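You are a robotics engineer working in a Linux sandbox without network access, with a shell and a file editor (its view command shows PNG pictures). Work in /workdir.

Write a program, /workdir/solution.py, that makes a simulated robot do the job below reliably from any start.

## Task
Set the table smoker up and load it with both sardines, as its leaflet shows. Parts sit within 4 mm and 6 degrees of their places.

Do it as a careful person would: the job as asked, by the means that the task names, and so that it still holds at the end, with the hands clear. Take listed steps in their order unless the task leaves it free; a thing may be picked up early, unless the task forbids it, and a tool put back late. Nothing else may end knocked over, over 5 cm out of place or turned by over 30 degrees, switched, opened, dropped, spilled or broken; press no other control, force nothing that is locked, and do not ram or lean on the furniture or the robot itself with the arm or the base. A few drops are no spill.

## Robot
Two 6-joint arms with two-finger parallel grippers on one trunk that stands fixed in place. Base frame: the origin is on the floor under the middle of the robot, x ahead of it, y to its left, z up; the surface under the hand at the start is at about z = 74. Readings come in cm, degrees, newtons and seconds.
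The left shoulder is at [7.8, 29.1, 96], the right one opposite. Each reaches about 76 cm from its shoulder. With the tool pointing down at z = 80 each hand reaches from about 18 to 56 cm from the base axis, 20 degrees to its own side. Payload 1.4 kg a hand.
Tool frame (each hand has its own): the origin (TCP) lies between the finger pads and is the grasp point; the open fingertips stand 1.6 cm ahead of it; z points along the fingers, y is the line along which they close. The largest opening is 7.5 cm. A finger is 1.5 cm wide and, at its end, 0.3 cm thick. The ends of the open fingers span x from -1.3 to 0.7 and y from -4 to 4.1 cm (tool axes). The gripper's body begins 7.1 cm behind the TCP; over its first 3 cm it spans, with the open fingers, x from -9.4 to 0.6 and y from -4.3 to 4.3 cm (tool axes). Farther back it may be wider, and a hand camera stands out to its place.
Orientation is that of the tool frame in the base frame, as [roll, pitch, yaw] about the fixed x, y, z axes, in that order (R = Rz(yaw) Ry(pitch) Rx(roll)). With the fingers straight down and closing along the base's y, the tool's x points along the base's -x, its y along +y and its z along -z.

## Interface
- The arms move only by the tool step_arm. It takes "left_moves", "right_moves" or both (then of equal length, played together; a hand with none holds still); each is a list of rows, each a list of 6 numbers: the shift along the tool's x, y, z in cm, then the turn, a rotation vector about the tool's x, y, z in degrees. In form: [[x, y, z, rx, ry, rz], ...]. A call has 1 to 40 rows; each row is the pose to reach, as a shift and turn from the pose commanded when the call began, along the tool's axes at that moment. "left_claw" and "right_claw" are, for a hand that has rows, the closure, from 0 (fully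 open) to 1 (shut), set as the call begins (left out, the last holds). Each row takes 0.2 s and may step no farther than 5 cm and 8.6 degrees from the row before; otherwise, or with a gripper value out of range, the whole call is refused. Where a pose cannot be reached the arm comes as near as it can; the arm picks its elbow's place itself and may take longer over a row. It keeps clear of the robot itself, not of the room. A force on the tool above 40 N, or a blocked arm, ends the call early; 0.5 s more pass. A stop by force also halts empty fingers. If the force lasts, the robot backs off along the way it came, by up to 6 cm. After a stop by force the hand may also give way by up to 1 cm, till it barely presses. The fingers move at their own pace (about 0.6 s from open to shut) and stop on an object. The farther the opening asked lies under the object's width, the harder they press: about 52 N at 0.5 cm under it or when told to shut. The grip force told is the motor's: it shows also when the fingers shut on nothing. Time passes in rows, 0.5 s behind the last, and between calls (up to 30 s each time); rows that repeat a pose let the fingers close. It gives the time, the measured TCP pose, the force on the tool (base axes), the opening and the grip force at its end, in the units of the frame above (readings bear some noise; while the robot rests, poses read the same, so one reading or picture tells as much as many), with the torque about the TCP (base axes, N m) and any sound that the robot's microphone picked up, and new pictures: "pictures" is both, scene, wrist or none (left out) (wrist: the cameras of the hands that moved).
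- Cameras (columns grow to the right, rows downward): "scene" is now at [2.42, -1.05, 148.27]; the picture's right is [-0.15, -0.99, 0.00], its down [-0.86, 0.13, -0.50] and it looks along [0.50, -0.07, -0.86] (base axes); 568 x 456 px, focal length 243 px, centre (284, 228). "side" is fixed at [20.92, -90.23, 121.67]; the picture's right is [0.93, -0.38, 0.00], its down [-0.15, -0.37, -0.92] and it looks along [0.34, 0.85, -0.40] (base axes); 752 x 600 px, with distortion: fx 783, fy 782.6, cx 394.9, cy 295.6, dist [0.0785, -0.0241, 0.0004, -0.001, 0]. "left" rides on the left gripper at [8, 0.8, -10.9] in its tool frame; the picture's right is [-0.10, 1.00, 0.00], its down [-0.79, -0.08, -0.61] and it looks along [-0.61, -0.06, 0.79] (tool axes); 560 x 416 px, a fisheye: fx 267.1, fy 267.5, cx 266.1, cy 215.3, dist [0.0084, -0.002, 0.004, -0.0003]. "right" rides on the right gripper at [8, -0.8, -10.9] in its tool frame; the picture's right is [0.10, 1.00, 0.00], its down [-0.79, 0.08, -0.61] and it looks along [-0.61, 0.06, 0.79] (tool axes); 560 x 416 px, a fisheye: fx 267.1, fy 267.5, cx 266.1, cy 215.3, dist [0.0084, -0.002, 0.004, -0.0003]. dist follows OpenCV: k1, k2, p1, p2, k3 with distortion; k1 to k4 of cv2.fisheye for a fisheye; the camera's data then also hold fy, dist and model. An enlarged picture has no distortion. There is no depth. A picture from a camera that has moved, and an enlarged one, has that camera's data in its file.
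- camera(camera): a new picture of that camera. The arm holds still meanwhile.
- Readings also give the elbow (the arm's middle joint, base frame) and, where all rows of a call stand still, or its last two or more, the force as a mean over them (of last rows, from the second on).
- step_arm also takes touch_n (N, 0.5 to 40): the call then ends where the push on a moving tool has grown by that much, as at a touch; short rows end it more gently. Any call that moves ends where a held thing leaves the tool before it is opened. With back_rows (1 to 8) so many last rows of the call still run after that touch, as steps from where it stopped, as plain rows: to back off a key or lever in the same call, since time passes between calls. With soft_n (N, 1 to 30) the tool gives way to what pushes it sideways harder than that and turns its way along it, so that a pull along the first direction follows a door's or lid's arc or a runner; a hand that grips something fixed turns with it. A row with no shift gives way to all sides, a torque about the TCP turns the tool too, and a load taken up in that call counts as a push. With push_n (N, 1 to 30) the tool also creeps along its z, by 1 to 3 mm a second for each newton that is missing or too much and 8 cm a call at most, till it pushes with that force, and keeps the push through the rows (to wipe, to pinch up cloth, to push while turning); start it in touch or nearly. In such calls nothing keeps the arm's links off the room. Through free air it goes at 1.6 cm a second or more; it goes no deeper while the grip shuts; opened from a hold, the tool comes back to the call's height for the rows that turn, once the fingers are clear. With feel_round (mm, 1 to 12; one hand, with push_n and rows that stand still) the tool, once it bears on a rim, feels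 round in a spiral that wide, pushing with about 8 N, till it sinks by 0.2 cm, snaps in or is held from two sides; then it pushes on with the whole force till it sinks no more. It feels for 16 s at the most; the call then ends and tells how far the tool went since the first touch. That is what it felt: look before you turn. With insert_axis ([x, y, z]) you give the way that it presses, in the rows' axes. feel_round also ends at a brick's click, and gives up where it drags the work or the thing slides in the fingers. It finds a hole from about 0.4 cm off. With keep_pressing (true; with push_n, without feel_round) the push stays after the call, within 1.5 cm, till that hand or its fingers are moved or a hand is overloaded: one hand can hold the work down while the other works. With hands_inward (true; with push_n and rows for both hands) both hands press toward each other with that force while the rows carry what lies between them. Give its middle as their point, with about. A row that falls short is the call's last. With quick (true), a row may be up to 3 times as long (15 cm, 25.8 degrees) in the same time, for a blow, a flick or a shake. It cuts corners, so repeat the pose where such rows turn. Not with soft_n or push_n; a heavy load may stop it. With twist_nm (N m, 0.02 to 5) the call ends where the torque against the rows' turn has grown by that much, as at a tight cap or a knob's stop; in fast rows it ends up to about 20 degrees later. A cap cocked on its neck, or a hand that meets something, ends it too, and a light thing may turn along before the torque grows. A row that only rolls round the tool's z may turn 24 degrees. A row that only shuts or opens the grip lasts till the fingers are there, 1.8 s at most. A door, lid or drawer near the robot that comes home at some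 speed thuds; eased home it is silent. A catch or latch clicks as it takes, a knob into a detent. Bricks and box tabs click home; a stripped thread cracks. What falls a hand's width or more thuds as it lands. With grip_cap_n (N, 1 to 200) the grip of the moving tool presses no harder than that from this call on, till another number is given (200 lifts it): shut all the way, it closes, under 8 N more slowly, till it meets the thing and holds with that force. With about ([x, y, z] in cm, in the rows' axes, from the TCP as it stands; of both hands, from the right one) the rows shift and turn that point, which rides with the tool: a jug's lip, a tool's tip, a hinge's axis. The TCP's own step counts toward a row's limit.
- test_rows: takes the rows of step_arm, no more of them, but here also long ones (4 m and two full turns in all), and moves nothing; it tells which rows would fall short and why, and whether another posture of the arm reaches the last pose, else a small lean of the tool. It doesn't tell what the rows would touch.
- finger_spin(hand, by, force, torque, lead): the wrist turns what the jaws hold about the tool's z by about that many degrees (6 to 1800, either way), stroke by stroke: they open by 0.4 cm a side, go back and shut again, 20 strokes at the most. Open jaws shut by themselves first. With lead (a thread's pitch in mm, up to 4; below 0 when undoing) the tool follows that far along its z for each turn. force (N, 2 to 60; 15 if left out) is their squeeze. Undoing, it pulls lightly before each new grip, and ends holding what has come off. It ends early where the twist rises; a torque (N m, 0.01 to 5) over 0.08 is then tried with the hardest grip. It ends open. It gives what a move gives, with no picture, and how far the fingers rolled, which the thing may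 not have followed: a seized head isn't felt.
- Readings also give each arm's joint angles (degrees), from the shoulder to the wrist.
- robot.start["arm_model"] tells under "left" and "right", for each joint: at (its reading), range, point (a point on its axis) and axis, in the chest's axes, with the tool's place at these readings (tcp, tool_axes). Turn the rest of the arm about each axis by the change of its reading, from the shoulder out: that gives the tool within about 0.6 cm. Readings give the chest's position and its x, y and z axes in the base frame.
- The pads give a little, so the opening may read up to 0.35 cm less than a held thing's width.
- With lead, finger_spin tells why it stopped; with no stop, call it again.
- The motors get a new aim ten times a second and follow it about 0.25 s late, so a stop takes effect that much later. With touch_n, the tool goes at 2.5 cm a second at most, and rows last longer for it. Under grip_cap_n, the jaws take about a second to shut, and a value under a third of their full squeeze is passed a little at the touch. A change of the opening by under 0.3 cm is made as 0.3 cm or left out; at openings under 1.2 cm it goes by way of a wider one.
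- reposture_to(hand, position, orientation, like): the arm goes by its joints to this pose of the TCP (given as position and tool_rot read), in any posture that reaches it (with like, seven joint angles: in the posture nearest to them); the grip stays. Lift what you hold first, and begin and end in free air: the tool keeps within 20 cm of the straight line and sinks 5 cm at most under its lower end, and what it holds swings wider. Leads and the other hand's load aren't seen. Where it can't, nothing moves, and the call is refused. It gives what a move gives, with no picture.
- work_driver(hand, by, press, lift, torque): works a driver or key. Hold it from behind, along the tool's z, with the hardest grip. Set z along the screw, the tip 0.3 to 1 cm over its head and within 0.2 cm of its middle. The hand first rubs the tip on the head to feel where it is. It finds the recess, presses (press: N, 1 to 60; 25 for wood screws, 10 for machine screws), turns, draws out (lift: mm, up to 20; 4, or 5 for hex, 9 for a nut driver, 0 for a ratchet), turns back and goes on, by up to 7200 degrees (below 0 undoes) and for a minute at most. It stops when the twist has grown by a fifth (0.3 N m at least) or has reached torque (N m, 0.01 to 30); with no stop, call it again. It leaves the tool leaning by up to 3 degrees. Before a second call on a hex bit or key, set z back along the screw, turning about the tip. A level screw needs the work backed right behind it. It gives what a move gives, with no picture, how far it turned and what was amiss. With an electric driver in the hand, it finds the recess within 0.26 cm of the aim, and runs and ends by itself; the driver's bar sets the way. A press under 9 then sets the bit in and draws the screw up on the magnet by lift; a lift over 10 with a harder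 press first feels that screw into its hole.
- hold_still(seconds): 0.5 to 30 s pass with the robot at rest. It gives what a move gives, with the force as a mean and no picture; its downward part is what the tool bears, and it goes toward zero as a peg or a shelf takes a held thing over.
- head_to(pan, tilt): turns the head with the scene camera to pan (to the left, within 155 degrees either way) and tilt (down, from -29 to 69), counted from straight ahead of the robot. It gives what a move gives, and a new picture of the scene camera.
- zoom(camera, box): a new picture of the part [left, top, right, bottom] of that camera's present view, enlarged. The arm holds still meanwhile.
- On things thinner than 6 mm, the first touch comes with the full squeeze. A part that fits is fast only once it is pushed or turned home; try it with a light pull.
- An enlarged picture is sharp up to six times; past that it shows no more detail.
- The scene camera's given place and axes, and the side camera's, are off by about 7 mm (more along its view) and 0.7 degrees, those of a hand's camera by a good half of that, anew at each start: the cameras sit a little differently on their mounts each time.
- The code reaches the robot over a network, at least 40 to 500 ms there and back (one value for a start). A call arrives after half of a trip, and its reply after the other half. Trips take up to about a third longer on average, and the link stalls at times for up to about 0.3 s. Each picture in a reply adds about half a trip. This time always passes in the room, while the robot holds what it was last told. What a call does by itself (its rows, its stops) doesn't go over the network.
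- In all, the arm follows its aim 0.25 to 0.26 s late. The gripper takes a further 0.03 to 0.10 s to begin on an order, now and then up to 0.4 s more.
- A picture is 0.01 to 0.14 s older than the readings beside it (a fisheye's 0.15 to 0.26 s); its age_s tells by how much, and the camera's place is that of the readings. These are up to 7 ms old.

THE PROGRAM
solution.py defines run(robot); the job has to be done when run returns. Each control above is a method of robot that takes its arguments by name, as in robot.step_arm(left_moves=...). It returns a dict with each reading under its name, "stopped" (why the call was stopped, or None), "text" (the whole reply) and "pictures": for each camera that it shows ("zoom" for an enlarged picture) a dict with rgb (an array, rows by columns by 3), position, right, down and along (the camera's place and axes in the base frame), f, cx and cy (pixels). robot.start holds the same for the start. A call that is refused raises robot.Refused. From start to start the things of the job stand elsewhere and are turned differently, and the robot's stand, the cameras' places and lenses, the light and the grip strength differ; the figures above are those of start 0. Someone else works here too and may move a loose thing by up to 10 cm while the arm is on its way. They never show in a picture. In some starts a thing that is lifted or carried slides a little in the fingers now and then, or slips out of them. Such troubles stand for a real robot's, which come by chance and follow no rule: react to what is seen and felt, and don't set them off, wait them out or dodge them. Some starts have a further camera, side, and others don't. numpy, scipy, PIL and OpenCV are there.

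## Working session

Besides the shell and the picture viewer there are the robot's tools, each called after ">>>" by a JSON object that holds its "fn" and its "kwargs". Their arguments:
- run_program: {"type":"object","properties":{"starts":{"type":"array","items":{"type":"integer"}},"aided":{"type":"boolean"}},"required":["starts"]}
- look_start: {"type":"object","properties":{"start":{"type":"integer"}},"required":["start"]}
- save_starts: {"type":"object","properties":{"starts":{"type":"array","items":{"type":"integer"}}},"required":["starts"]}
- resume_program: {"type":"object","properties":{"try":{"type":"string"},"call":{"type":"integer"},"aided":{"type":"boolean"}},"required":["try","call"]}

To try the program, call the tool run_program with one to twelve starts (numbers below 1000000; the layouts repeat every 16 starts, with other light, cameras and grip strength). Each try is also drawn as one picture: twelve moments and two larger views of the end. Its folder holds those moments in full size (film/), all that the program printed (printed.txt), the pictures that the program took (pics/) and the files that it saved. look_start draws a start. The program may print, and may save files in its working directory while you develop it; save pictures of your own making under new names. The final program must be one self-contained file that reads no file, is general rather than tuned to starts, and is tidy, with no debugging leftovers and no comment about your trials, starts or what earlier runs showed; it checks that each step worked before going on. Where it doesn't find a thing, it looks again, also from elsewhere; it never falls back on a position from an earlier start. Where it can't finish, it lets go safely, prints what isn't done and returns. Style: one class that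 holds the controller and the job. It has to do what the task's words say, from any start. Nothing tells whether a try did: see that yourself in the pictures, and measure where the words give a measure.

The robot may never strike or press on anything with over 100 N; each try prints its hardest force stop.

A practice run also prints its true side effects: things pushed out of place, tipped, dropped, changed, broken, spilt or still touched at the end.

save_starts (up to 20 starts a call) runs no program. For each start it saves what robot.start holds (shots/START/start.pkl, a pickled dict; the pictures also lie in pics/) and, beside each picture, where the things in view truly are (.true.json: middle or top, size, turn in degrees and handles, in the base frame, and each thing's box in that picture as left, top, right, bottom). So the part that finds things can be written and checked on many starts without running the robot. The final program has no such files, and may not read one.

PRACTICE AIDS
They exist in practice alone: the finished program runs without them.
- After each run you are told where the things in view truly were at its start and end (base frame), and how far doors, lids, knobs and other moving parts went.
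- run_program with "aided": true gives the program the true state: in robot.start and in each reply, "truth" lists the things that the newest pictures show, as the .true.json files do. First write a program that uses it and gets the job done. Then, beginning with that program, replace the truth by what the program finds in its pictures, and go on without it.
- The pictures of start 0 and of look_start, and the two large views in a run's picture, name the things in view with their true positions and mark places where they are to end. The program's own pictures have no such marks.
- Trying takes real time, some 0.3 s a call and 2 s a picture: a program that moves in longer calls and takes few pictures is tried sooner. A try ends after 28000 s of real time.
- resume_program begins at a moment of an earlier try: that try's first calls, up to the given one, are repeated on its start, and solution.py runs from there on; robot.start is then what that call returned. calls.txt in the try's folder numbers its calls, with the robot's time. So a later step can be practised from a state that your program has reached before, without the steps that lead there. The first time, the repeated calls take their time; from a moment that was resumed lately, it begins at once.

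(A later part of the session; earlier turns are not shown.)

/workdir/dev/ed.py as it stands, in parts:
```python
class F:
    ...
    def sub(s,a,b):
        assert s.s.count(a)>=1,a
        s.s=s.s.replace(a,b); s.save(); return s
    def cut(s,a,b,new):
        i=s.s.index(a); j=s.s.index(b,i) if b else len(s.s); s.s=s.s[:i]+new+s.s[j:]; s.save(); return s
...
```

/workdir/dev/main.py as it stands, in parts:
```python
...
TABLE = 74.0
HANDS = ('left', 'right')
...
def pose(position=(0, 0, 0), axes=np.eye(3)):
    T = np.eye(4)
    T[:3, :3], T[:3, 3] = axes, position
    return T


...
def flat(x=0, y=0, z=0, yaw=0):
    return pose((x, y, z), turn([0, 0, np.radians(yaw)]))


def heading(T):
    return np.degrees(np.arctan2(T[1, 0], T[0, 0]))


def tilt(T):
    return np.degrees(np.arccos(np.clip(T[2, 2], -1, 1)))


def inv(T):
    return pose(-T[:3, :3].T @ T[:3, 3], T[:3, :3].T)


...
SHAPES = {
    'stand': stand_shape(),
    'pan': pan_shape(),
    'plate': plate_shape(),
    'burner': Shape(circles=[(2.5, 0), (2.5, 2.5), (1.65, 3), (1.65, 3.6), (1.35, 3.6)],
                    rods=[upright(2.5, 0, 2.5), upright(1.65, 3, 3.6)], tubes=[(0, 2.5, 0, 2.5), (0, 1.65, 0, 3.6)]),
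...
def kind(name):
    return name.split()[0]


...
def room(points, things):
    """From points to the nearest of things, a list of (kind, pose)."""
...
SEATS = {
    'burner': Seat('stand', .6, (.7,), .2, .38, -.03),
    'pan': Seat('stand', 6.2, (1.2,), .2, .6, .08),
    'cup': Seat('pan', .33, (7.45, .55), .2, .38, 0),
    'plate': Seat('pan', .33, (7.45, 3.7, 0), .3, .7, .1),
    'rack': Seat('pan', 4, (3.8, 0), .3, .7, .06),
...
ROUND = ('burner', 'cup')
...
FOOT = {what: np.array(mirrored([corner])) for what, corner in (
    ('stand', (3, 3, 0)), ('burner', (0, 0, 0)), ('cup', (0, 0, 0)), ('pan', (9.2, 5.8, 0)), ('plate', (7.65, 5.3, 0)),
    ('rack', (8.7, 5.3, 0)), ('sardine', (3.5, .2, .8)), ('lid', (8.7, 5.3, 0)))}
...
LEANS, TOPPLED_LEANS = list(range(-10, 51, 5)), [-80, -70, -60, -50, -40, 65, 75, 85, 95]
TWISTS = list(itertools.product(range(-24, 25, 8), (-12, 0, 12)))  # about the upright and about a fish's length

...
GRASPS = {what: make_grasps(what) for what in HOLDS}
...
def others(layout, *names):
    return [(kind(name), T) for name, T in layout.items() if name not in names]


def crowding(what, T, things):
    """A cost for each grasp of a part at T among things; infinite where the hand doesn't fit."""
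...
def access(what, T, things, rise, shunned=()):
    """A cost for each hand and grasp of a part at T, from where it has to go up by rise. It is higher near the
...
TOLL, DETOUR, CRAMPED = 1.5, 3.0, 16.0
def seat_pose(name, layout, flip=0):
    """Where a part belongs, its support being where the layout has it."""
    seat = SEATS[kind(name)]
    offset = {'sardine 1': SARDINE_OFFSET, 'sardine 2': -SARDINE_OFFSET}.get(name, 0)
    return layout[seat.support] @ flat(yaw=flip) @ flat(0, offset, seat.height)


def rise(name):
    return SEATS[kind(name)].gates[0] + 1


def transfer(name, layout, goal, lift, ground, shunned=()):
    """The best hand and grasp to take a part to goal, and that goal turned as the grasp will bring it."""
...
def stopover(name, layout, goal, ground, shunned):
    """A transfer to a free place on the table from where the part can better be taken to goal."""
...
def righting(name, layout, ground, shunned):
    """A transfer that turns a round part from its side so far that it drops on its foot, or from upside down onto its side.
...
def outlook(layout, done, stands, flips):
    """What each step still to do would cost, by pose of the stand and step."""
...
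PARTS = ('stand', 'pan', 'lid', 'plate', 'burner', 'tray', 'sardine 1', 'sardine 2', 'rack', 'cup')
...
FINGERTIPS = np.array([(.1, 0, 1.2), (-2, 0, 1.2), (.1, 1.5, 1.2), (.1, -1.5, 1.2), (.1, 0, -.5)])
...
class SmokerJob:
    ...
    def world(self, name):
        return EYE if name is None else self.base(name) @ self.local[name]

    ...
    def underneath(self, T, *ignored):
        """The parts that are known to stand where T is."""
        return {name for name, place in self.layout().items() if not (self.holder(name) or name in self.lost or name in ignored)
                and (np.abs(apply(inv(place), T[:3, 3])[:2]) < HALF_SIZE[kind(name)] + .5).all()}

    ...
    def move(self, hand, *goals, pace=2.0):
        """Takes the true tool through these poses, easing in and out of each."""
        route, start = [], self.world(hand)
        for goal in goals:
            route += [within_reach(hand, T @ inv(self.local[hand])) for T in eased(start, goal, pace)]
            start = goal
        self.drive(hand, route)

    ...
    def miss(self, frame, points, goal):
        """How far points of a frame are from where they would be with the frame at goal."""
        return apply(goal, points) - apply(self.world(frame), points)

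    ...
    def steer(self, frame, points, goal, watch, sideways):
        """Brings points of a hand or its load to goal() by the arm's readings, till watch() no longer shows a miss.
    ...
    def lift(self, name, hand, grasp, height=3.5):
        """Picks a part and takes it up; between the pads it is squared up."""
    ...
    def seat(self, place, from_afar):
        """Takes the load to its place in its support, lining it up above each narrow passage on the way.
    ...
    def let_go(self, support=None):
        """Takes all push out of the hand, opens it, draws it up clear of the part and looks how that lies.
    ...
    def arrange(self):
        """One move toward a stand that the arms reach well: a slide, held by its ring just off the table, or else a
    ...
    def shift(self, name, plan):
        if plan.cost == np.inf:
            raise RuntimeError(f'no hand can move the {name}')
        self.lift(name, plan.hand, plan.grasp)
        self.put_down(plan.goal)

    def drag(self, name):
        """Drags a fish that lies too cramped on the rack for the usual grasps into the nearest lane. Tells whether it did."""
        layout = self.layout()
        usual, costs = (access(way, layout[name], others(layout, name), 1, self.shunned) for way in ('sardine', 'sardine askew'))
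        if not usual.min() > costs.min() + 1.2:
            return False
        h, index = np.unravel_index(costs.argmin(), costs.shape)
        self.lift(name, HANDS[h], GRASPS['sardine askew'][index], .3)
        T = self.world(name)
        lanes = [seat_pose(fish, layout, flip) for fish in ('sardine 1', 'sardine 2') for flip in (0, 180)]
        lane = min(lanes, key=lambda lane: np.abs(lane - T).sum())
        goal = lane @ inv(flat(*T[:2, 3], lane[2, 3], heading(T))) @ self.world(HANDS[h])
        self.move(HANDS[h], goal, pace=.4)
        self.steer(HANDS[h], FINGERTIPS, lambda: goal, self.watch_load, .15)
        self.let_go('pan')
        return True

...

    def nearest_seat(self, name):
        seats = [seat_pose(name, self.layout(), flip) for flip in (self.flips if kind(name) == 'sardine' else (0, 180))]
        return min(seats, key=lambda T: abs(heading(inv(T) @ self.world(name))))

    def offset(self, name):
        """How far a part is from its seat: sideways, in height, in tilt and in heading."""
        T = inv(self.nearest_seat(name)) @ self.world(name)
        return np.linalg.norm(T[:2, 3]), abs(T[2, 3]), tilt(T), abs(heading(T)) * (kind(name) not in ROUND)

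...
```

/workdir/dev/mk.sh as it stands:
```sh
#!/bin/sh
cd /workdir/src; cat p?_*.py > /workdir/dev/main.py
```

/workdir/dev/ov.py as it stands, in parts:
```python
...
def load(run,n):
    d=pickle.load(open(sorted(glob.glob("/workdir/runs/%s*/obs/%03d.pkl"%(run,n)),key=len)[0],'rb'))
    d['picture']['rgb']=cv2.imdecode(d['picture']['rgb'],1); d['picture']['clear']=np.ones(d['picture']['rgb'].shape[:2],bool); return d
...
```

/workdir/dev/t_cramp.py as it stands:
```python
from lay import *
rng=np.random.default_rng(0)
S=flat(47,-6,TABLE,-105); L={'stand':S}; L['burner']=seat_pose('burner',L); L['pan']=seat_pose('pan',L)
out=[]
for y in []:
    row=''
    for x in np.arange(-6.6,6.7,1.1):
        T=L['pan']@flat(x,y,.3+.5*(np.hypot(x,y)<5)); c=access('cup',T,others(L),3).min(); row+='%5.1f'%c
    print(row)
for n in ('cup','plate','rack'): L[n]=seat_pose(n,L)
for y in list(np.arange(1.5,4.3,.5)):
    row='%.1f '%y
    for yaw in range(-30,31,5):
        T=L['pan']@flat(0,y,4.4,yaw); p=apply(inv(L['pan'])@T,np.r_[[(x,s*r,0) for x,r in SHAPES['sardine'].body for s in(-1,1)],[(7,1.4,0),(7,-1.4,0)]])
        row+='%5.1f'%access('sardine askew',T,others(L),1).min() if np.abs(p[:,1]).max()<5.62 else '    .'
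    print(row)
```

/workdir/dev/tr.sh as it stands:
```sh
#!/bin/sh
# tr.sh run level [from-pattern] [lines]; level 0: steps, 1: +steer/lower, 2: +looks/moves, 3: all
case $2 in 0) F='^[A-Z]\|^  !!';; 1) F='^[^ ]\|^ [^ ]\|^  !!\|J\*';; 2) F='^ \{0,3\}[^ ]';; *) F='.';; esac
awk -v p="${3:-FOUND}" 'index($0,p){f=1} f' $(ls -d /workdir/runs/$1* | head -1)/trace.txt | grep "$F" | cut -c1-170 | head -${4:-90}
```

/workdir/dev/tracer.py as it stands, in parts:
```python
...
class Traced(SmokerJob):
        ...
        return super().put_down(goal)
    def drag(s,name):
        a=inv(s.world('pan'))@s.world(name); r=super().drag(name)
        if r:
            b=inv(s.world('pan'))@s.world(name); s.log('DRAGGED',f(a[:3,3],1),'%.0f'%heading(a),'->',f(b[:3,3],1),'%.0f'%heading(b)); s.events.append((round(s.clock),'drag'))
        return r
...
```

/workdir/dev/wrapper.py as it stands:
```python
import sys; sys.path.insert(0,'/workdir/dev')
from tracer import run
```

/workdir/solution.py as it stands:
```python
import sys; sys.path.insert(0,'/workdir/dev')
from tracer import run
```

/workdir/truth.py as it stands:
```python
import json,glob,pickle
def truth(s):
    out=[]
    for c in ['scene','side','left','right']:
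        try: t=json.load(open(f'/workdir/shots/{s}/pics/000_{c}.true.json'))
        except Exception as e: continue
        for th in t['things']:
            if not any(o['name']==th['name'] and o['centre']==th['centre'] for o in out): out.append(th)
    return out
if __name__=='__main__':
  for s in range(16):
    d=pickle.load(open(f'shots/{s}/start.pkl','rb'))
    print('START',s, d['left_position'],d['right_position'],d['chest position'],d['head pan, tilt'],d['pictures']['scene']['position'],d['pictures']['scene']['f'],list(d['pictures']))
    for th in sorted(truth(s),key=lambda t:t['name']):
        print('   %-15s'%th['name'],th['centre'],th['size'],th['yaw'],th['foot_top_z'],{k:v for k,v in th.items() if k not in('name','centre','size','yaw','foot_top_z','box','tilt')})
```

```bash
cd /workdir; for r in $(grep -l "SEAT sardine . NEAR" runs/0*/trace.txt); do echo $r; grep "SEAT sardine\|SEATED sardine\|PICK sardine" $r | cut -c1-170; done | tail -50
```

```text
UNSEATED sardine 1 [.25 .02 .06 2.17] true [0.1 -2.6 0.0 -2.0 0.0] err[.07 -.05 .02 -.17]
PICK sardine 1 right lean 10 [-1.2 0.0 0.8] side -157 t=764
SEAT sardine 1 NEAR [43.7 -11.1 84.7] strain 0.0
SEATED sardine 1 [.16 .02 .08 .37] true [0.1 -2.8 0.0 0.0 0.0] err[.03 -.05 .02 -.37]
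PICK sardine 2 right lean 10 [-1.2 0.0 0.8] side -92 t=821
SEAT sardine 2 far [41.3 -6.0 84.7] strain 0.0
SEATED sardine 2 [.05 .02 .06 .41] true [-0.1 2.9 0.0 0.0 0.0] err[.09 -.03 .01 -.41]
runs/025_start48/trace.txt
PICK sardine 1 right lean 15 [-2.1 0.0 1.9] side -86 t=786
SEAT sardine 1 far [52.4 -18.6 84.6] strain 0.2
SEATED sardine 1 [.18 .00 .07 .43] true [0.1 -3.0 0.0 0.0 0.0] err[-.01 .03 .02 -.43]
PICK sardine 2 right lean 15 [-1.1 0.0 1.9] side -86 t=902
SEAT sardine 2 far [48.4 -14.6 84.6] strain 0.0
UNSEATED sardine 2 [.27 .00 .05 .53] true [0.2 2.6 0.0 -1.0 0.0] err[-.01 .02 -.02 .47]
PICK sardine 2 right lean 15 [-1.1 0.0 1.9] side -135 t=996
SEAT sardine 2 NEAR [48.4 -14.6 84.6] strain 0.0
SEATED sardine 2 [.08 .01 .04 .07] true [-0.1 2.7 0.0 0.0 0.0] err[.07 .10 -.02 -.07]
runs/028_start55/trace.txt
PICK sardine 1 right lean 20 [-1.0 0.0 1.9] side -85 t=1064
SEAT sardine 1 far [53.1 -30.7 84.6] strain 0.0
UNSEATED sardine 1 [.17 .00 .17 5.72] true [-0.1 -2.9 0.0 -6.0 0.0] err[-.02 .06 .01 .28]
PICK sardine 1 right lean 20 [-1.0 0.0 1.9] side 173 t=1147
SEAT sardine 1 NEAR [53.1 -30.7 84.6] strain 0.0
SEATED sardine 1 [.10 .06 4.07 .92] true [-0.1 -2.8 0.0 0.0 0.0] err[-.03 .09 .06 .91]
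PICK sardine 2 right lean 20 [-1.0 0.0 1.9] side -85 t=1199
SEAT sardine 2 far [53.2 -25.1 84.6] strain 0.0
SEATED sardine 2 [.11 .02 .11 .77] true [-0.1 2.8 0.0 0.0 0.0] err[-.01 -.01 .00 -.77]
runs/028_start60/trace.txt
PICK sardine 1 right lean 25 [-0.9 0.0 1.9] side -92 t=570
SEAT sardine 1 far [52.1 -11.3 84.6] strain 0.1
SEATED sardine 1 [.04 .02 .06 .16] true [-0.0 -2.8 0.0 0.0 0.0] err[-.02 .06 .03 -.16]
PICK sardine 2 right lean 10 [-1.1 0.0 1.8] side -92 t=653
SEAT sardine 2 far [46.5 -10.4 84.6] strain 0.0
UNSEATED sardine 2 [.25 .03 .07 .56] true [0.1 2.5 0.0 -1.0 0.0] err[-.09 .03 .03 .44]
PICK sardine 2 right lean 15 [-1.1 0.0 1.9] side -101 t=768
SEAT sardine 2 NEAR [46.4 -10.4 84.6] strain 0.0
UNSEATED sardine 2 [.35 .05 .15 .65] true [0.1 2.5 0.0 -1.0 0.0] err[-.06 .02 .04 .35]
PICK sardine 2 right lean 15 [-1.1 0.0 1.9] side -101 t=840
SEAT sardine 2 NEAR [46.4 -10.3 84.6] strain 0.0
SEATED sardine 2 [.20 .02 .05 .17] true [0.1 2.7 0.0 0.0 0.0] err[-.03 -.01 .01 -.17]
runs/028_start62/trace.txt
PICK sardine 1 right lean 25 [-0.9 0.0 1.9] side -90 t=777
SEAT sardine 1 far [53.5 -13.8 84.6] strain 0.0
SEATED sardine 1 [.11 .01 .09 .13] true [0.0 -2.7 0.0 -1.0 0.0] err[.02 .03 .02 .87]
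PICK sardine 2 right lean 25 [0.1 0.0 1.9] side -90 t=867
SEAT sardine 2 far [54.5 -8.3 84.6] strain 0.3
UNSEATED sardine 2 [.30 .01 .17 .11] true [0.3 2.7 0.0 -1.0 0.0] err[-.02 -.01 .00 .89]
PICK sardine 2 right lean 25 [0.1 0.0 1.9] side 169 t=976
SEAT sardine 2 NEAR [54.4 -8.3 84.6] strain 0.5
SEATED sardine 2 [.15 .02 .08 .14] true [0.1 2.9 0.0 0.0 0.0] err[.01 .09 .01 .14]
```

```bash
cd /workdir; tail -32 runs/029_start67/trace.txt | cut -c1-220; ls runs/029_start67/obs | tail -3; sed -n 1,30p dev/ov.py; cat dev/lay.py
```

```text
   #123 r sar1J*71 pan*66 [.04 -.18 1.37][-5.8 1.1 2.4] 
   #124 s pan*88 sta*85 handJ* [1.18 -.58 -.40][1.3 4.0 -3.8] err[-.02 -.25 -.25]0.6
     drive r 3 dq [1.0 0.1 1.0 -0.9 -0.1 0.9] qerr [-0.1 0.0 -0.3 0.1 0.0 -0.1] err [.12 .02 .12] F [2 0 2]
  grip right 3.7 -> 3.68 0.1
DROP sardine 1 from 87.9 [44.2 -3.5 86.5]
TROUBLE test drop
 relax right
  grip right 4.3 -> 4.3 0.0
  move r 12 dq [-0.0 0.3 -13.1 12.7 0.0 -0.0] qerr [-0.1 -0.3 0.4 -0.3 -0.0 -0.0] err [.01 -.06 .08] F [-8 -4 -3]
   #125 r sar1*78 [1.97 -.48 .45][3.7 -5.2 -3.4] 
  move r 23 dq [-50.1 -36.5 47.8 0.4 -12.0 37.1] qerr [0.0 0.9 -1.0 0.9 -0.1 0.1] err [.08 -.03 .11] F [-4 3 -3]
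   #126 s   
   #127 s   
   #128 s sar1*91 [-.02 .00 .01][0.4 -0.1 0.1] 
TROUBLE no hand reaches the sardine 1 and its seat
   #129 s   
   #130 s   
TROUBLE no hand reaches the sardine 1 and its seat
   #131 s   
   #132 s   
TROUBLE no hand reaches the sardine 1 and its seat
   #133 s   
   #134 s   
TROUBLE no hand reaches the sardine 1 and its seat
   #135 s   
   #136 s   
TROUBLE no hand reaches the sardine 1 and its seat
   #137 s   
   #138 s   
TROUBLE no hand reaches the sardine 1 and its seat
TROUBLE Not done: sardine 1, sardine 2, lid
END
136.pkl
137.pkl
138.pkl
"""ov.py run out n1 n2 ... : overlays of fitted poses on logged pictures"""
import sys,glob,pickle
from main import *
def load(run,n):
    d=pickle.load(open(sorted(glob.glob("/workdir/runs/%s*/obs/%03d.pkl"%(run,n)),key=len)[0],'rb'))
    d['picture']['rgb']=cv2.imdecode(d['picture']['rgb'],1); d['picture']['clear']=np.ones(d['picture']['rgb'].shape[:2],bool); return d
COL=[(255,0,0),(0,255,0),(0,255,255),(255,255,0),(255,0,255),(255,128,0)]
def draw(d,k=1.,raw=False):
    p=d['picture']; im=cv2.resize(p['rgb'],None,fx=k,fy=k,interpolation=cv2.INTER_CUBIC)
    A=d['after']
    if not raw:
      for i,n in enumerate(x for x in A if x in PARTS):
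        bl=[(SHAPES[kind(o)],A[o],-.02) for o in A if o in PARTS and o!=n]+[(gripper_shape(d['opening'][h]),A[h],.1) for h in HANDS]
        pts=seen_edges(p,[(SHAPES[kind(n)],EYE)],A[n],bl,260)[0]
        for u,v in project(p,apply(A[n],pts)): cv2.circle(im,(int((u+.5)*k*4-2),int((v+.5)*k*4-2)),3,COL[i%6],-1,cv2.LINE_AA,2)
    return im
if __name__=='__main__':
    run,out=sys.argv[1:3]; ims=[]; k=1.; cols=2
    for a in sys.argv[3:]:
        if a[0]=='k': k=float(a[1:]); continue
        if a[0]=='c': cols=int(a[1:]); continue
        im=draw(load(run,int(a.strip('r'))),k,'r' in a); c=np.zeros((int(456*k),int(568*k),3),np.uint8); c[:im.shape[0],:im.shape[1]]=im[:c.shape[0],:c.shape[1]]
        cv2.putText(c,a,(4,16),0,.5,(255,255,0),1); ims.append(c)
    while len(ims)%cols: ims.append(0*ims[0])
    cv2.imwrite('/workdir/v/'+out,np.vstack([np.hstack(ims[i:i+cols]) for i in range(0,len(ims),cols)])[...,::-1])
from main import *
import sys,time; sys.path.insert(0,'/workdir')
from truth import truth
np.set_printoptions(linewidth=220,suppress=True)
NAME={'smoker stand':'stand','spirit burner':'burner','smoke pan':'pan','wood chip cup':'cup','drip plate':'plate','wire rack':'rack','smoker lid':'lid','sardine tray':'tray'}
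def named(tr):
    L={}
    for t in tr:
        n=NAME.get(t['name'])
        if t['name']=='sardine': n='sardine 2' if 'sardine 1' in L else 'sardine 1'
        if n: L[n]=flat(*t['centre'][:2],t['foot_top_z'][0],t['yaw'])
    return L
def layout(s):
    L=named(truth(s))
    if 'tray' not in L: L['tray']=pose((L['sardine 1'][:3,3]+L['sardine 2'][:3,3])/2-[0,0,.4],L['sardine 1'][:3,:3])
    return L
```

```bash
cd /workdir/dev; cat > _t.py <<'E'
from ov import *
np.set_printoptions(linewidth=220,suppress=True,precision=2)
d=load('029_start67',138); A=d['after']; print(d.keys())
L={n:A[n] for n in A if n in PARTS}
W=d.get('camera_pose',None)
T=inv(L['pan'])@L['sardine 1']; print(T[:3,3],heading(T),tilt(T))
T=inv(L['pan'])@L['rack']; print(T[:3,3],heading(T),tilt(T))
print([k for k in d])
E
OMP_NUM_THREADS=1 python _t.py; python ov.py 029_start67 a.png c2 k1 128r 125r; tail -12 ../runs/029_start67/printed.txt | cut -c1-200
```

```text
dict_keys(['camera', 'picture', 'focus', 'state', 'after', 'opening'])
[1.4  4.14 4.52] 0.4172240072520672 0.21468526665224943
[-0.    0.06  4.06] 0.1024691486557973 0.39390143113372666
['camera', 'picture', 'focus', 'state', 'after', 'opening']
done 5 looks 138 real 717 [(722, 'not found: sardine 1'), (772, 'not found: sardine 1'), (817, 'sardine 1 is not where it was'), (878, 'drag'), (927, 'drag'), (974, 'drag'), (1023, 'drag'), (1070, 'dr
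```

View /workdir/v/a.png

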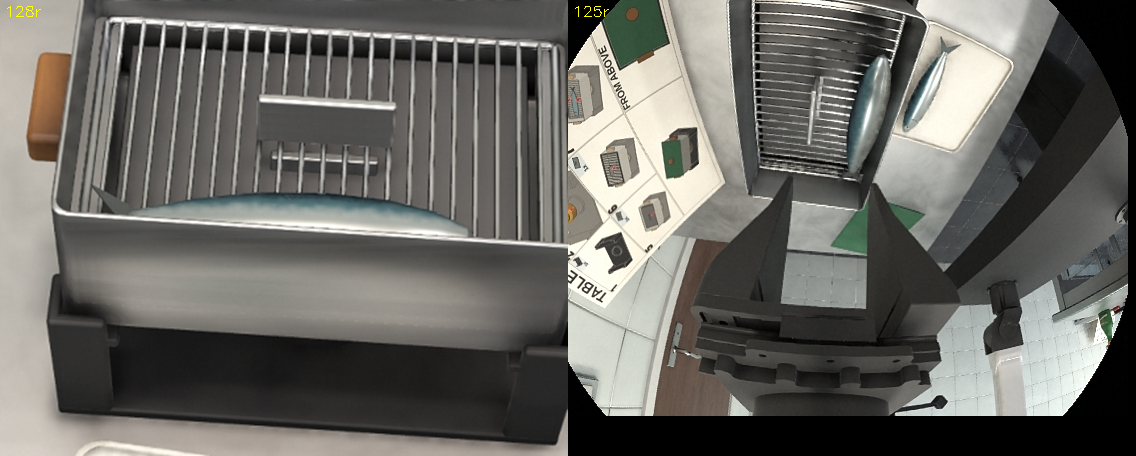

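```bash
cd /workdir/dev; cp -r ../src ../src_bak10; cat > _e.py <<'E'
from ed import F
F(4).sub("TWISTS = list(itertools.product(range(-24, 25, 8), (-12, 0, 12)))","TWISTS = list(itertools.product(range(-24, 25, 8), range(-24, 25, 12)))")
F(5).cut("    def drag(self, name):","    def nearest_seat(self, name):",'''    def drag(self, name, lane):
        """Drags a fish that lies too cramped on the rack for the usual grasps into a lane."""
        costs = access('sardine askew', self.world(name), others(self.layout(), name), 1, self.shunned)
        if costs.min() == np.inf:
            raise RuntimeError(f'no hand reaches the {name}')
        h, index = np.unravel_index(costs.argmin(), costs.shape)
        self.lift(name, HANDS[h], GRASPS['sardine askew'][index], .3)
        T = self.world(name)
        goal = lane @ inv(flat(*T[:2, 3], lane[2, 3], heading(T))) @ self.world(HANDS[h])
        self.move(HANDS[h], goal, pace=.4)
        self.steer(HANDS[h], FINGERTIPS, lambda: goal, self.watch_load, .15)
        self.let_go('pan')

    def step(self, name):
        """Takes a part to its seat, or makes a move that has to come before that."""
        layout, what = self.layout(), kind(name)
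        if what in ROUND and tilt(layout[name]) > 60 or name == 'cup' and self.cup_upside_down:
            return self.shift(name, righting(name, layout, self.ground, self.shunned))
        if what == 'sardine' and 'rack' in self.underneath(layout[name]) and crowding(what, layout[name], others(layout, name)).min() == np.inf:
            lanes = [seat_pose(fish, layout, flip) for fish in ('sardine 1', 'sardine 2') for flip in (0, 180)]
            lane = min(lanes, key=lambda lane: np.abs(lane - layout[name]).sum())
            if np.abs(self.miss(name, FOOT[what], lane) @ lane[:3, 1]).max() > .55:
                return self.drag(name, lane)
            layout[name] = lane  # so near it, the fingers find room as they do in it
        if name == 'sardine 1' and self.is_far(name) and 'sardine 2' not in self.done:
            self.flips = list(outlook(layout, self.done, layout['stand'][None], [0, 180])[1])
        goal, from_afar = seat_pose(name, layout, self.flips[0] * (what == 'sardine')), self.is_far(name)
        plan = transfer(name, layout, goal, rise(name), self.ground, self.shunned)
        if from_afar and self.parent[name] is None and (name == 'pan' or name == 'burner' and plan.cost > 2) and self.arrange():
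            return
        if from_afar and plan.cost > DETOUR + 1:
            first = stopover(name, layout, goal, self.ground, self.shunned)
            if first.cost + TOLL < plan.cost:
                return self.shift(name, first)
        if not from_afar and plan.cost == np.inf:
            plan = transfer(name, {**layout, name: self.nearest_seat(name)}, goal, 0, self.ground, self.shunned)
        if plan.cost == np.inf:
            raise RuntimeError(f'no hand reaches the {name} and its seat')
        self.lift(name, plan.hand, plan.grasp, 3.5 if from_afar else .5)
        self.seat(inv(layout[SEATS[what].support]) @ plan.goal, from_afar)

    def is_far(self, name):
        sideways, _, _, angle = self.offset(name)
        return sideways > 1.6 or angle > 15

''')
E
cat ed.py; python _e.py; sh mk.sh; grep -n "def nearest_seat" -B3 -A3 main.py; sed -i 's/np.arange(1.5,4.3,.5)/[1.5,2,2.5,3,3.5,3.8,4,4.15,4.25,4.35]/; s/<5.62/<5.8/' t_cramp.py; time OMP_NUM_THREADS=1 python t_cramp.py
```

```text
class F:
    def __init__(s,n): import glob; s.p=glob.glob('/workdir/src/p%d_*.py'%n)[0] if isinstance(n,int) else n; s.s=open(s.p).read()
    def sub(s,a,b):
        assert s.s.count(a)>=1,a
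        s.s=s.s.replace(a,b); s.save(); return s
    def cut(s,a,b,new):
        i=s.s.index(a); j=s.s.index(b,i) if b else len(s.s); s.s=s.s[:i]+new+s.s[j:]; s.save(); return s
    def save(s): open(s.p,'w').write(s.s)
1663-        sideways, _, _, angle = self.offset(name)
1664-        return sideways > 1.6 or angle > 15
1665-
1666:    def nearest_seat(self, name):
1667-        seats = [seat_pose(name, self.layout(), flip) for flip in (self.flips if kind(name) == 'sardine' else (0, 180))]
1668-        return min(seats, key=lambda T: abs(heading(inv(T) @ self.world(name))))
1669-
1.5   0.4  0.4  0.4  0.4  0.4  0.5  0.5  0.5  0.4  0.4  0.5  0.6    .
2.0   0.4  0.4  0.5  0.5  0.6  0.5  0.4  0.4  0.4  0.4  0.6    .    .
2.5     .  0.6  0.7  0.4  0.4  0.2  0.4  0.4  0.4  0.6    .    .    .
3.0     .    .  0.4  0.3  0.3  0.3  0.3  0.3  0.3    .    .    .    .
3.5     .    .    .  0.4  0.4  0.3  0.3  0.3    .    .    .    .    .
3.8     .    .    .    .  0.4  0.4  0.6    .    .    .    .    .    .
4.0     .    .    .    .    .  0.6  0.6    .    .    .    .    .    .
4.2     .    .    .    .    .  0.3  inf    .    .    .    .    .    .
4.2     .    .    .    .    .  0.6  0.7    .    .    .    .    .    .
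4.3     .    .    .    .    .    .  1.2    .    .    .    .    .    .
real	1m5.155s
user	0m58.301s
sys	0m6.768s
```

```bash
cd /workdir/dev; cat > _e.py <<'E'
from ed import F
F(4).sub("# the rack's fin must not come between the fingers","# no fin or wall may come between the fingers").sub("(1,))), 15) for grasp","(1,))), 30) for grasp")
E
python _e.py; sh mk.sh; cat > _t.py <<'E'
from lay import *
S=flat(47,-6,TABLE,-105); L={'stand':S}
for n in ('burner','pan','cup','plate','rack'): L[n]=seat_pose(n,L)
for y in [3.5,3.8,4,4.1,4.2,4.3,4.4]:
    row='%.2f '%y
    for yaw in (-5,0,5):
        T=L['pan']@flat(0,y,4.4,yaw); c=access('sardine askew',T,others(L),1); h,i=np.unravel_index(c.argmin(),c.shape); g=GRASPS['sardine askew'][i]
        row+='  %5.1f x%5.1f roll%4.0f op%.1f'%(c.min(),(g.pose@[.1,0,1,1])[0],np.degrees(np.arcsin(g.pose[1,2])),g.opening)
    print(row)
E
OMP_NUM_THREADS=1 python _t.py
```

```text
3.50     0.3 x -1.2 roll  11 op3.3    0.3 x -1.2 roll  12 op3.3    0.3 x -1.2 roll  12 op3.3
3.80     0.4 x  3.7 roll   0 op2.3    0.6 x  3.7 roll  12 op2.3    0.7 x -4.6 roll  14 op3.1
4.00     0.6 x  3.7 roll  12 op2.3    0.6 x  3.7 roll  12 op2.3    0.7 x -4.6 roll  14 op3.1
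4.10     0.6 x  3.7 roll  12 op2.3    1.4 x  3.7 roll  12 op2.3    1.0 x -4.6 roll  14 op3.1
4.20     0.6 x  3.7 roll  12 op2.3    inf x -4.6 roll -28 op3.8    inf x -4.6 roll -28 op3.8
4.30     0.6 x  3.7 roll  12 op2.3    inf x -4.6 roll -28 op3.8    inf x -4.6 roll -28 op3.8
4.40     0.7 x  3.7 roll  11 op2.3    inf x -4.6 roll -28 op3.8    inf x -4.6 roll -28 op3.8
```

```bash
cd /workdir/dev; cat > _e.py <<'E'
from ed import F
F(4).sub("range(-24, 25, 12)))","(-12, 0, 12)))").sub("(3.7, 1.8, .8)","(4.2, 1.5, .8)")
E
python _e.py; sh mk.sh; OMP_NUM_THREADS=1 python _t.py; grep -n "def drag" -A5 tracer.py; sed -i 's/def drag(s,name):/def drag(s,name,lane):/; s/r=super().drag(name)/super().drag(name,lane); r=True/' tracer.py; grep -n inject -B2 -A12 tracer.py | head -50; tail -5 ../runs/029_start67/calls.txt; grep -n reposture ../runs/029_start67/calls.txt | tail -4
```

```text
3.50     0.3 x -1.2 roll  11 op3.3    0.3 x -1.2 roll  12 op3.3    0.3 x -1.2 roll  12 op3.3
3.80     0.4 x  4.2 roll   0 op2.0    0.7 x  4.2 roll  14 op2.3    0.7 x -4.6 roll  14 op3.1
4.00     0.4 x  4.2 roll   0 op2.0    0.7 x  4.2 roll  14 op2.3    0.7 x -4.6 roll  14 op3.1
4.10     0.7 x  4.2 roll  14 op2.3    inf x -4.6 roll -16 op3.8    1.0 x -4.6 roll  14 op3.1
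4.20     0.7 x  4.2 roll  14 op2.3    inf x -4.6 roll -16 op3.8    inf x -4.6 roll -16 op3.8
4.30     0.8 x  4.2 roll  14 op2.3    inf x -4.6 roll -16 op3.8    inf x -4.6 roll -16 op3.8
4.40     1.0 x  4.2 roll  14 op2.3    inf x -4.6 roll -16 op3.8    inf x -4.6 roll -16 op3.8
107:    def drag(s,name):
108-        a=inv(s.world('pan'))@s.world(name); r=super().drag(name)
109-        if r:
110-            b=inv(s.world('pan'))@s.world(name); s.log('DRAGGED',f(a[:3,3],1),'%.0f'%heading(a),'->',f(b[:3,3],1),'%.0f'%heading(b)); s.events.append((round(s.clock),'drag'))
111-        return r
112-    def drop(s):
138-        if h not in robot.start.setdefault('pictures',{}): robot.start['pictures'][h]=robot.camera(camera=h)['pictures'][h]
139-    j=Traced(robot)
140:    if os.path.exists('/workdir/dev/inject.pkl'):
141:        for k,v in pickle.loads(pickle.load(open('/workdir/dev/inject.pkl','rb'))['state']).items():
142-            if k in('parent','local','covariance','unsure','done','lost'): setattr(j,k,v)
143-    try: j.run()
144-    except Exception:
145-        j.log(traceback.format_exc()); print(traceback.format_exc()[-400:])
146-    j.log('END')
147-    pickle.dump(j.moves,open('moves.pkl','wb')); pickle.dump((j.tape,{h:j.given[h+' camera'] for h in HANDS}),open('tape.pkl','wb'))
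148-    print('done',len(j.done),'looks',j.n,'real %.0f'%(time.time()-j.t0),j.events)
719 1286.7 s zoom
720 1290.5 s zoom
721 1291.0 s zoom
722 1294.8 s zoom
723 1295.6 s zoom
609:609 1077.8 s reposture_to
636:636 1127.0 s reposture_to
674:674 1201.7 s reposture_to
710:710 1272.2 s reposture_to
```

```bash
cd /workdir/dev; cat > _e.py <<'E'
from ed import F
F(4).sub("room(points, things + [(kind(what), T)])","room(points, things + [(what, T)] * (what in SHAPES))")
E
python _e.py; sh mk.sh; OMP_NUM_THREADS=1 python _t.py; sed -n 705,716p ../runs/029_start67/calls.txt
```

```text
3.50     0.3 x -1.2 roll  11 op3.3    0.3 x -1.2 roll  12 op3.3    0.3 x -1.2 roll  12 op3.3
3.80     0.4 x  4.2 roll   0 op2.0    0.6 x  4.2 roll  12 op2.0    0.6 x  4.2 roll  12 op2.0
4.00     0.4 x  4.2 roll   0 op2.0    0.6 x  4.2 roll  12 op2.0    0.7 x -4.6 roll  11 op2.8
4.10     0.6 x  4.2 roll  12 op2.0    0.6 x  4.2 roll  12 op2.0    0.7 x -4.6 roll  11 op2.8
4.20     0.6 x  4.2 roll  12 op2.0    0.6 x  4.2 roll  12 op2.0    1.2 x -4.6 roll  10 op2.8
4.30     0.6 x  4.2 roll  12 op2.0    inf x -4.6 roll -16 op3.8    inf x -4.6 roll -16 op3.8
4.40     0.6 x  4.2 roll  12 op2.0    inf x -4.6 roll -16 op3.8    inf x -4.6 roll -16 op3.8
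705 1260.0 s step_arm
706 1261.7 s step_arm
707 1264.9 s step_arm
708 1265.0 s camera
709 1271.3 s step_arm
710 1272.2 s reposture_to
711 1272.2 s zoom
712 1273.0 s zoom
713 1273.7 s zoom
714 1277.7 s zoom
715 1278.4 s zoom
716 1281.5 s zoom
```

```bash
cd /workdir/dev; cp ../runs/029_start67/obs/129.pkl inject.pkl; echo "{'sardine 2':[(1,1.5,3.6,-12)]}" > drops; cp wrapper.py ../solution.py
```

```text
(no output)
```

>>> {"fn": "resume_program", "kwargs": {"try": "029_start67", "call": 710, "aided": true}}

```text
start 67: the program ran to its end; ended at 1685 s after 220 calls; force stops 0; side effects: none; picture: runs/030_start67/film.png
truly, at the start (base frame, cm): smoker stand middle [47.2, 4.9, 77.7], turned -94.0 degrees; spirit burner middle [48.2, -11.0, 75.8], turned 172.0 degrees; smoke pan middle [52.1, 30.2, 77.9], turned 82.0 degrees; wood chip cup middle [57.3, -15.6, 75.0], turned 163.0 degrees; drip plate middle [40.2, -23.9, 75.7], turned 94.0 degrees; wire rack middle [26.2, -21.5, 75.5], turned -98.0 degrees; sardine middle [28.1, -1.2, 75.2], turned -100.0 degrees; sardine middle [33.6, -2.2, 75.2], turned -100.0 degrees; smoker lid middle [34.4, 29.5, 75.9], turned 73.0 degrees; sardine tray middle [30.9, -1.7, 74.4], turned -100.0 degrees; wall clamp middle [32.4, -43.3, 76.5], turned 0.0 degrees
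truly, at the end (base frame, cm): smoker stand middle [45.3, -4.2, 77.7], turned -94.0 degrees; smoke pan middle [45.3, -4.2, 84.1], turned 85.0 degrees; drip plate middle [45.2, -4.3, 82.3], turned 86.0 degrees; wire rack middle [45.4, -4.2, 85.7], turned -94.0 degrees; sardine middle [42.6, -4.1, 85.3], turned 84.0 degrees; sardine middle [47.3, -3.6, 85.6], turned 78.0 degrees; smoker lid middle [34.4, 29.5, 75.9], turned 73.0 degrees; wall clamp middle [32.4, -43.3, 76.5], turned 0.0 degrees; end wall middle [37.2, -44.0, 78.5], turned -90.0 degrees; wall clamp middle [32.4, -53.7, 76.5], turned 0.0 degrees; long wall middle [42.0, -48.5, 78.5], turned -90.0 degrees; end wall middle [37.2, -53.0, 78.5], turned -90.0 degrees; draining rack middle [39.6, -48.5, 75.0], turned -90.0 degrees; long wall middle [46.8, -48.5, 78.5], turned -90.0 degrees; press lid middle [28.1, -72.5, 75.9], turned -90.0 degrees; sardine tray middle [30.9, -1.7, 74.4], turned -100.0 degrees
done 6 looks 100 real 545 [(1310, 'left  8 (left hand): held thing left tool; com'), (1383, 'drag'), (1422, 'reseat sardine 1'), (1488, 'put sardine 2'), (1579, 'test drop'), (1641, 'sardine 2 is not where it was'), (1648, 'no hand reaches sardine 2 and its seat'), (1648, 'no hand reaches sardine 2 and its seat'), (1648, 'no hand reaches sardine 2 and its seat'), (1648, 'no hand reaches sardine 2 and its seat'), (1648, 'no hand reaches sardine 2 and its seat'), (1648, 'no hand reaches sardine 2 and its seat'), (1648, 'no hand reaches sardine 2 and its seat'), (1648, 'no hand reaches sardine 2 and its seat'), (1648, 'Not done: sardine 2, lid')]
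```

```bash
cd /workdir; sh dev/tr.sh 030_start67 2 | cut -c1-200 | grep -v "^  move\|^ relax" | tail -130
```

```text
FOUND sar[41 -6]79 missing 
PICK sardine 2 right lean 25 [-2.5 0.0 1.9] side -107 t=1634
  grip right 4.3 -> 4.44 0.0
   #76 r sar2J*77 [-.94 .27 2.33][-4.3 16.4 20.3] 
TROUBLE the sardine 2 is not where it was
   #77 s   
   #78 s   
   #79 s  [.00 .00 .00][0.0 -0.0 -0.0] 
TROUBLE no hand reaches the sardine 2 and its seat
   #80 s   
   #81 s   
   #82 s  [.00 .00 .00][0.0 -0.0 -0.0] 
TROUBLE no hand reaches the sardine 2 and its seat
   #83 s   
   #84 s   
   #85 s  [.00 .00 .00][0.0 -0.0 -0.0] 
TROUBLE no hand reaches the sardine 2 and its seat
   #86 s   
   #87 s   
   #88 s  [.00 .00 .00][0.0 -0.0 -0.0] 
TROUBLE no hand reaches the sardine 2 and its seat
   #89 s   
   #90 s   
   #91 s  [.00 .00 .00][0.0 -0.0 -0.0] 
TROUBLE no hand reaches the sardine 2 and its seat
   #92 s   
   #93 s   
   #94 s  [.00 .00 .00][0.0 -0.0 -0.0] 
TROUBLE no hand reaches the sardine 2 and its seat
   #95 s   
   #96 s   
   #97 s  [.00 .00 .00][0.0 -0.0 -0.0] 
TROUBLE no hand reaches the sardine 2 and its seat
   #98 s   
   #99 s   
   #100 s  [.00 .00 .00][0.0 -0.0 -0.0] 
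TROUBLE no hand reaches the sardine 2 and its seat
TROUBLE Not done: sardine 2, lid
END
```

```bash
cd /workdir; sh dev/tr.sh 030_start67 2 "" 400 | cut -c1-200 | grep -v "^  move\|^ relax" | head -150 | tail -135; cat dev/tr.sh
```

```text
FOUND sar[41 -6]79 missing 
PICK sardine 2 right lean 25 [-2.5 0.0 1.9] side -107 t=1634
  grip right 4.3 -> 4.44 0.0
   #76 r sar2J*77 [-.94 .27 2.33][-4.3 16.4 20.3] 
TROUBLE the sardine 2 is not where it was
   #77 s   
   #78 s   
   #79 s  [.00 .00 .00][0.0 -0.0 -0.0] 
TROUBLE no hand reaches the sardine 2 and its seat
   #80 s   
   #81 s   
   #82 s  [.00 .00 .00][0.0 -0.0 -0.0] 
TROUBLE no hand reaches the sardine 2 and its seat
   #83 s   
   #84 s   
   #85 s  [.00 .00 .00][0.0 -0.0 -0.0] 
TROUBLE no hand reaches the sardine 2 and its seat
   #86 s   
   #87 s   
   #88 s  [.00 .00 .00][0.0 -0.0 -0.0] 
TROUBLE no hand reaches the sardine 2 and its seat
   #89 s   
   #90 s   
   #91 s  [.00 .00 .00][0.0 -0.0 -0.0] 
TROUBLE no hand reaches the sardine 2 and its seat
   #92 s   
   #93 s   
   #94 s  [.00 .00 .00][0.0 -0.0 -0.0] 
TROUBLE no hand reaches the sardine 2 and its seat
   #95 s   
   #96 s   
   #97 s  [.00 .00 .00][0.0 -0.0 -0.0] 
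TROUBLE no hand reaches the sardine 2 and its seat
   #98 s   
   #99 s   
   #100 s  [.00 .00 .00][0.0 -0.0 -0.0] 
TROUBLE no hand reaches the sardine 2 and its seat
TROUBLE Not done: sardine 2, lid
END
#!/bin/sh
# tr.sh run level [from-pattern] [lines]; level 0: steps, 1: +steer/lower, 2: +looks/moves, 3: all
case $2 in 0) F='^[A-Z]\|^  !!';; 1) F='^[^ ]\|^ [^ ]\|^  !!\|J\*';; 2) F='^ \{0,3\}[^ ]';; *) F='.';; esac
awk -v p="${3:-FOUND}" 'index($0,p){f=1} f' $(ls -d /workdir/runs/$1* | head -1)/trace.txt | grep "$F" | cut -c1-170 | head -${4:-90}
```

```bash
cd /workdir; sh dev/tr.sh 030_start67 2 "PICK" 400 | cut -c1-170 | grep -v "^  move\|^ relax\|s   $" | head -112; cd dev; python ov.py 030_start67 a.png c3 k.8 73 74 75 76 79 76r
```

```text
PICK sardine 1 left lean 25 [4.5 -0.2 2.1] side 91 t=1275
  grip left 2.0 -> 1.98 0.1
   #1 l sar1J*74 [2.60 .75 .04][0.4 2.5 -1.5] 
   #2 l sar1*59 [.49 .18 -.11][-0.1 0.2 0.1] 
   #3 l sar1*69 [-.00 -.05 -.04][0.1 0.0 -0.1] 
 steer left 1 [.11 .01] side 0.15 z[.20 .29]
 lower left 0.1 6 [.37 -.20] side 0.44 z[-.16 -.09] F [2 -3 5]
   #4 l sar1*94 [-.18 -.04 .01][-0.2 0.5 -0.3] 
  grip left 0.0 -> 1.45 4.1
   #5 l  [-.00 -.00 .00][0.0 -0.0 0.0] 
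DROP sardine 1 from 85.4 [43.4 -4.4 84.0]
TROUBLE the left hand was stopped: stopped in row 8 (left hand): the held thing left the tool; the
  grip left 2.0 -> 2.0 0.1
   #6 l sar1*29 [-.13 -.11 .02][-0.2 -0.3 -0.0] 
   #9 s sar1J*80 [-.09 -.05 -.35][6.3 0.4 -1.2] 
   #10 s pan*88 sta*84 sar1*97 [.00 -.01 -.00][1.2 0.3 -0.1] err[.21 .12 .10]-4.5
PICK sardine 1 right lean 10 [-4.7 0.0 1.8] side -82 t=1324
  grip right 2.8 -> 2.76 0.1
   #11 r sar1*83 [.00 .03 .15][-6.7 0.8 -2.5] 
   #12 r sar1*73 [-.10 -.16 .00][-0.8 0.5 1.0] 
   #13 r sar1*79 [.07 -.00 .06][-0.3 0.3 0.1] 
 steer right 1 [.06 .05] side 0.09 z[-.17 -.13]
 lower right 0.1 5 [-.03 .01] side 0.04 z[.12 .13] F [-2 -1 5]
   #14 r sar1*70 [.01 -.06 .04][0.1 0.1 0.2] 
  grip right 0.0 -> 2.21 7.4
   #15 r  [.04 -.02 .01][-0.3 0.4 1.5] 
   #16 r  [.01 .00 .03][-0.0 0.2 0.2] 
   #17 r  [.00 -.03 .04][0.1 0.1 0.1] 
 steer right 7 [-.29 -.04] side 0.29 z[.12 .14]
  grip right 2.8 -> 2.78 0.0
   #18 r sar1*84 [-.06 -.13 -.11][-0.9 1.1 -1.2] 
DRAGGED [-0.4 1.9 4.4] 10 -> [-0.0 2.5 4.4] 2
   #21 s pan*86 sta*84 sar1*91 [.02 -.00 -.01][0.4 0.0 -0.0] err[.10 .10 .10]-0.6
   #22 s sar1J*87 pan*86 sta*85 [.04 -.07 .02][5.6 -0.3 -1.0] err[.03 .08 .09]1.2
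UNSEATED sardine 1 [.25 .00 5.75 3.24] true [-0.1 2.6 -0.1 2.0 167.0] err[.03 .08 .09 1.24]
PICK sardine 1 right lean 10 [-1.3 0.0 1.8] side -90 t=1390
  grip right 3.3 -> 3.29 0.1
   #23 r sar1*70 [.02 -.08 -.08][2.9 -0.9 1.0] 
   #24 r sar1*81 [.04 .07 .03][0.3 -0.1 -0.2] 
   #25 r sar1*82 [-.00 .04 -.00][0.1 -0.1 -0.2] 
 steer right 1 [.01 .02] side 0.04 z[.09 .12]
 lower right 0.1 4 [-.02 -.06] side 0.10 z[.08 .17] F [-2 -2 1]
   #26 r sar1*80 [.06 .09 .00][-0.1 0.0 0.1] 
  grip right 0.0 -> 2.65 3.9
   #27 r sar1*75 [.05 .01 .11][-0.2 0.6 0.2] 
SEAT sardine 1 NEAR [43.0 -4.0 84.7] strain 0.0
   #28 r sar1*83 pan*67 sta*96 [.01 -.02 .04][-0.1 0.2 0.3] 
   #29 s pan*87 sta*83 [.02 -.03 -.04][0.0 0.3 -0.2] err[.07 .19 .07]-0.5
   #30 r sar1*81 pan*70 sta*81 [-.00 -.00 .00][-0.0 -0.2 -0.2] 
   #31 s pan*89 sta*82 [-.01 -.00 .00][0.1 0.0 -0.0] err[.06 .11 .14]-0.5
 steer sardine 1 2 [.09 -.11] side 0.17 z[-.12 .01]
 lower sardine 1 0.1 4 [.02 .03] side 0.04 z[-.17 -.07] F [-6 -4 0]
   #32 r sar1J*71 pan*68 sta*83 [-.03 -.10 .17][3.3 -0.7 1.0] 
   #33 s pan*87 sta*82 [.10 -.10 -.12][0.7 0.8 -0.8] err[.13 .08 .08]-0.2
  grip right 3.3 -> 3.33 0.1
   #34 r sar1*71 [.08 .06 .04][-0.7 -0.6 -0.6] 
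   #37 s pan*86 sta*83 sar1*84 [.01 -.01 .00][1.0 0.0 -0.1] err[.03 .14 .19]-0.4
   #38 s sar1J*86 pan*86 sta*83 [.05 -.08 .07][5.1 -0.2 -1.2] err[-.02 .07 .08]1.5
SEATED sardine 1 [.21 .01 5.25 .53] true [-0.1 2.7 -0.1 -1.0 167.0] err[-.02 .07 .08 1.53]
PICK sardine 2 left lean 10 [-1.3 0.0 1.8] side 81 t=1452
  grip left 4.3 -> 4.3 0.1
   #39 l sar2*96 [-.01 -.39 -.27][0.9 -0.8 1.4] 
   #40 l sar2*91 [.09 .01 -.04][-0.1 -0.1 -0.0] 
   #41 l sar2*83 [-.01 .08 -.07][0.2 -0.3 -0.7] 
   #42 l sar2*83 [-.01 -.00 -.02][-0.1 -0.0 -0.2] 
 steer left 1 [-.04 -.01] side 0.04 z[-.03 .02]
 lower left 0.1 3 [-.03 -.08] side 0.09 z[-.07 -.04] F [-2 2 2]
   #43 l sar2*62 [.11 .05 -.08][0.2 0.0 0.0] 
  grip left 0.0 -> 2.6 7.9
   #44 l sar2*82 [-.05 -.16 .18][-0.2 0.1 -0.3] 
PUT sardine 2 [36.0 14.0 74.0] 40
   #45 l sar2*84 [-.01 -.05 .05][-0.2 -0.3 -0.6] 
   #46 s  [-.00 -.00 -.00][-0.0 0.0 0.0] 
   #47 l sar2*79 [-.01 -.03 .05][-0.3 -0.1 -0.3] 
   #48 s  [.01 -.01 -.00][-0.1 -0.0 -0.0] 
 lower sardine 2 -0.1 2 [.07 .01] side 0.08 z[.02 .07] F [-2 3 3]
  grip left 3.3 -> 3.29 0.1
   #49 l sar2*87 [.03 .06 -.19][0.3 0.0 -0.1] 
   #52 s sar2J*85 [-.11 -.08 -.01][-0.3 2.9 -1.1] 
UNSEATED sardine 1 [.18 .08 6.58 .20] true [-0.1 2.7 -0.1 -1.0 167.0] err[.01 .13 .16 .80]
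   #53 s sar1*87 pan*86 sta*83 [.02 -.00 .00][0.0 0.1 0.1] err[-.00 .13 .16]0.7
UNSEATED sardine 1 [.19 .08 6.60 .34] true [-0.1 2.7 -0.1 -1.0 167.0] err[-.00 .13 .16 .65]
   #54 s pan*87 sta*83 sar1*90 [-.01 -.03 .16][3.6 -3.6 -0.0] err[-.04 .06 .04]2.6
   #55 s sar1J*87 pan*86 sta*82 [-.01 -.05 .03][4.9 -1.0 0.1] err[-.04 .07 .09]2.5
SEATED sardine 1 [.20 .00 5.00 1.47] true [-0.1 2.7 -0.1 -1.0 167.0] err[-.04 .07 .09 2.47]
PICK sardine 2 right lean 25 [-1.5 0.0 1.9] side -140 t=1527
  grip right 4.3 -> 4.35 0.2
   #56 r sar2*82 [-.36 .33 -.15][-0.2 -0.4 -0.6] 
   #57 r sar2*77 [-.24 .02 .07][-0.1 -0.4 0.0] 
   #58 r sar2*75 [.02 .06 .01][0.0 -0.0 0.1] 
 steer right 1 [-.01 .09] side 0.10 z[-.08 -.07]
 lower right 0.1 4 [.06 .09] side 0.12 z[-.16 -.13] F [-3 -2 3]
   #59 r sar2*68 [.05 -.02 -.09][-0.0 0.1 -0.1] 
  grip right 0.0 -> 2.65 5.5
   #60 r sar2*78 [.05 -.05 .01][-0.2 0.8 0.5] 
SEAT sardine 2 far [48.7 -4.4 84.7] strain 0.0
   #61 r sar2*63 panJ*65 handJ* [-.02 .01 -.01][0.2 -0.1 -0.5] 
   #62 s pan*86 sta*84 sar2*89 [-.00 .05 -.05][0.6 0.1 0.1] err[.07 -.15 -.13]-0.5
   #63 r sar2*75 pan*61 [-.01 .01 -.02][0.1 0.0 0.1] 
   #64 s pan*87 sta*83 sar2*88 [.10 -.01 -.07][0.2 0.2 -0.1] err[.16 -.07 .03]0.6
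  grip right 3.8 -> 3.84 0.1
DROP sardine 2 from 88.5 [47.3 -3.4 86.5]
TROUBLE test drop
  grip right 4.4 -> 4.44 0.0
   #65 r sar2J*75 [-.30 -1.99 1.43][-4.4 8.6 6.0] 
   #68 s sar2J*66 [.07 .09 .09][-14.6 -3.1 1.4] 
   #69 s sar2*34 [-.00 .00 .00][0.0 0.0 -0.0] 
   #70 s sar2*61 [-.54 .07 -.04][-2.7 3.7 -4.3] 
   #71 l   
   #72 l sar2 40  
   #73 r   
   #74 r sar2*49 [.00 .00 -.01][0.0 -0.0 0.0] 
```

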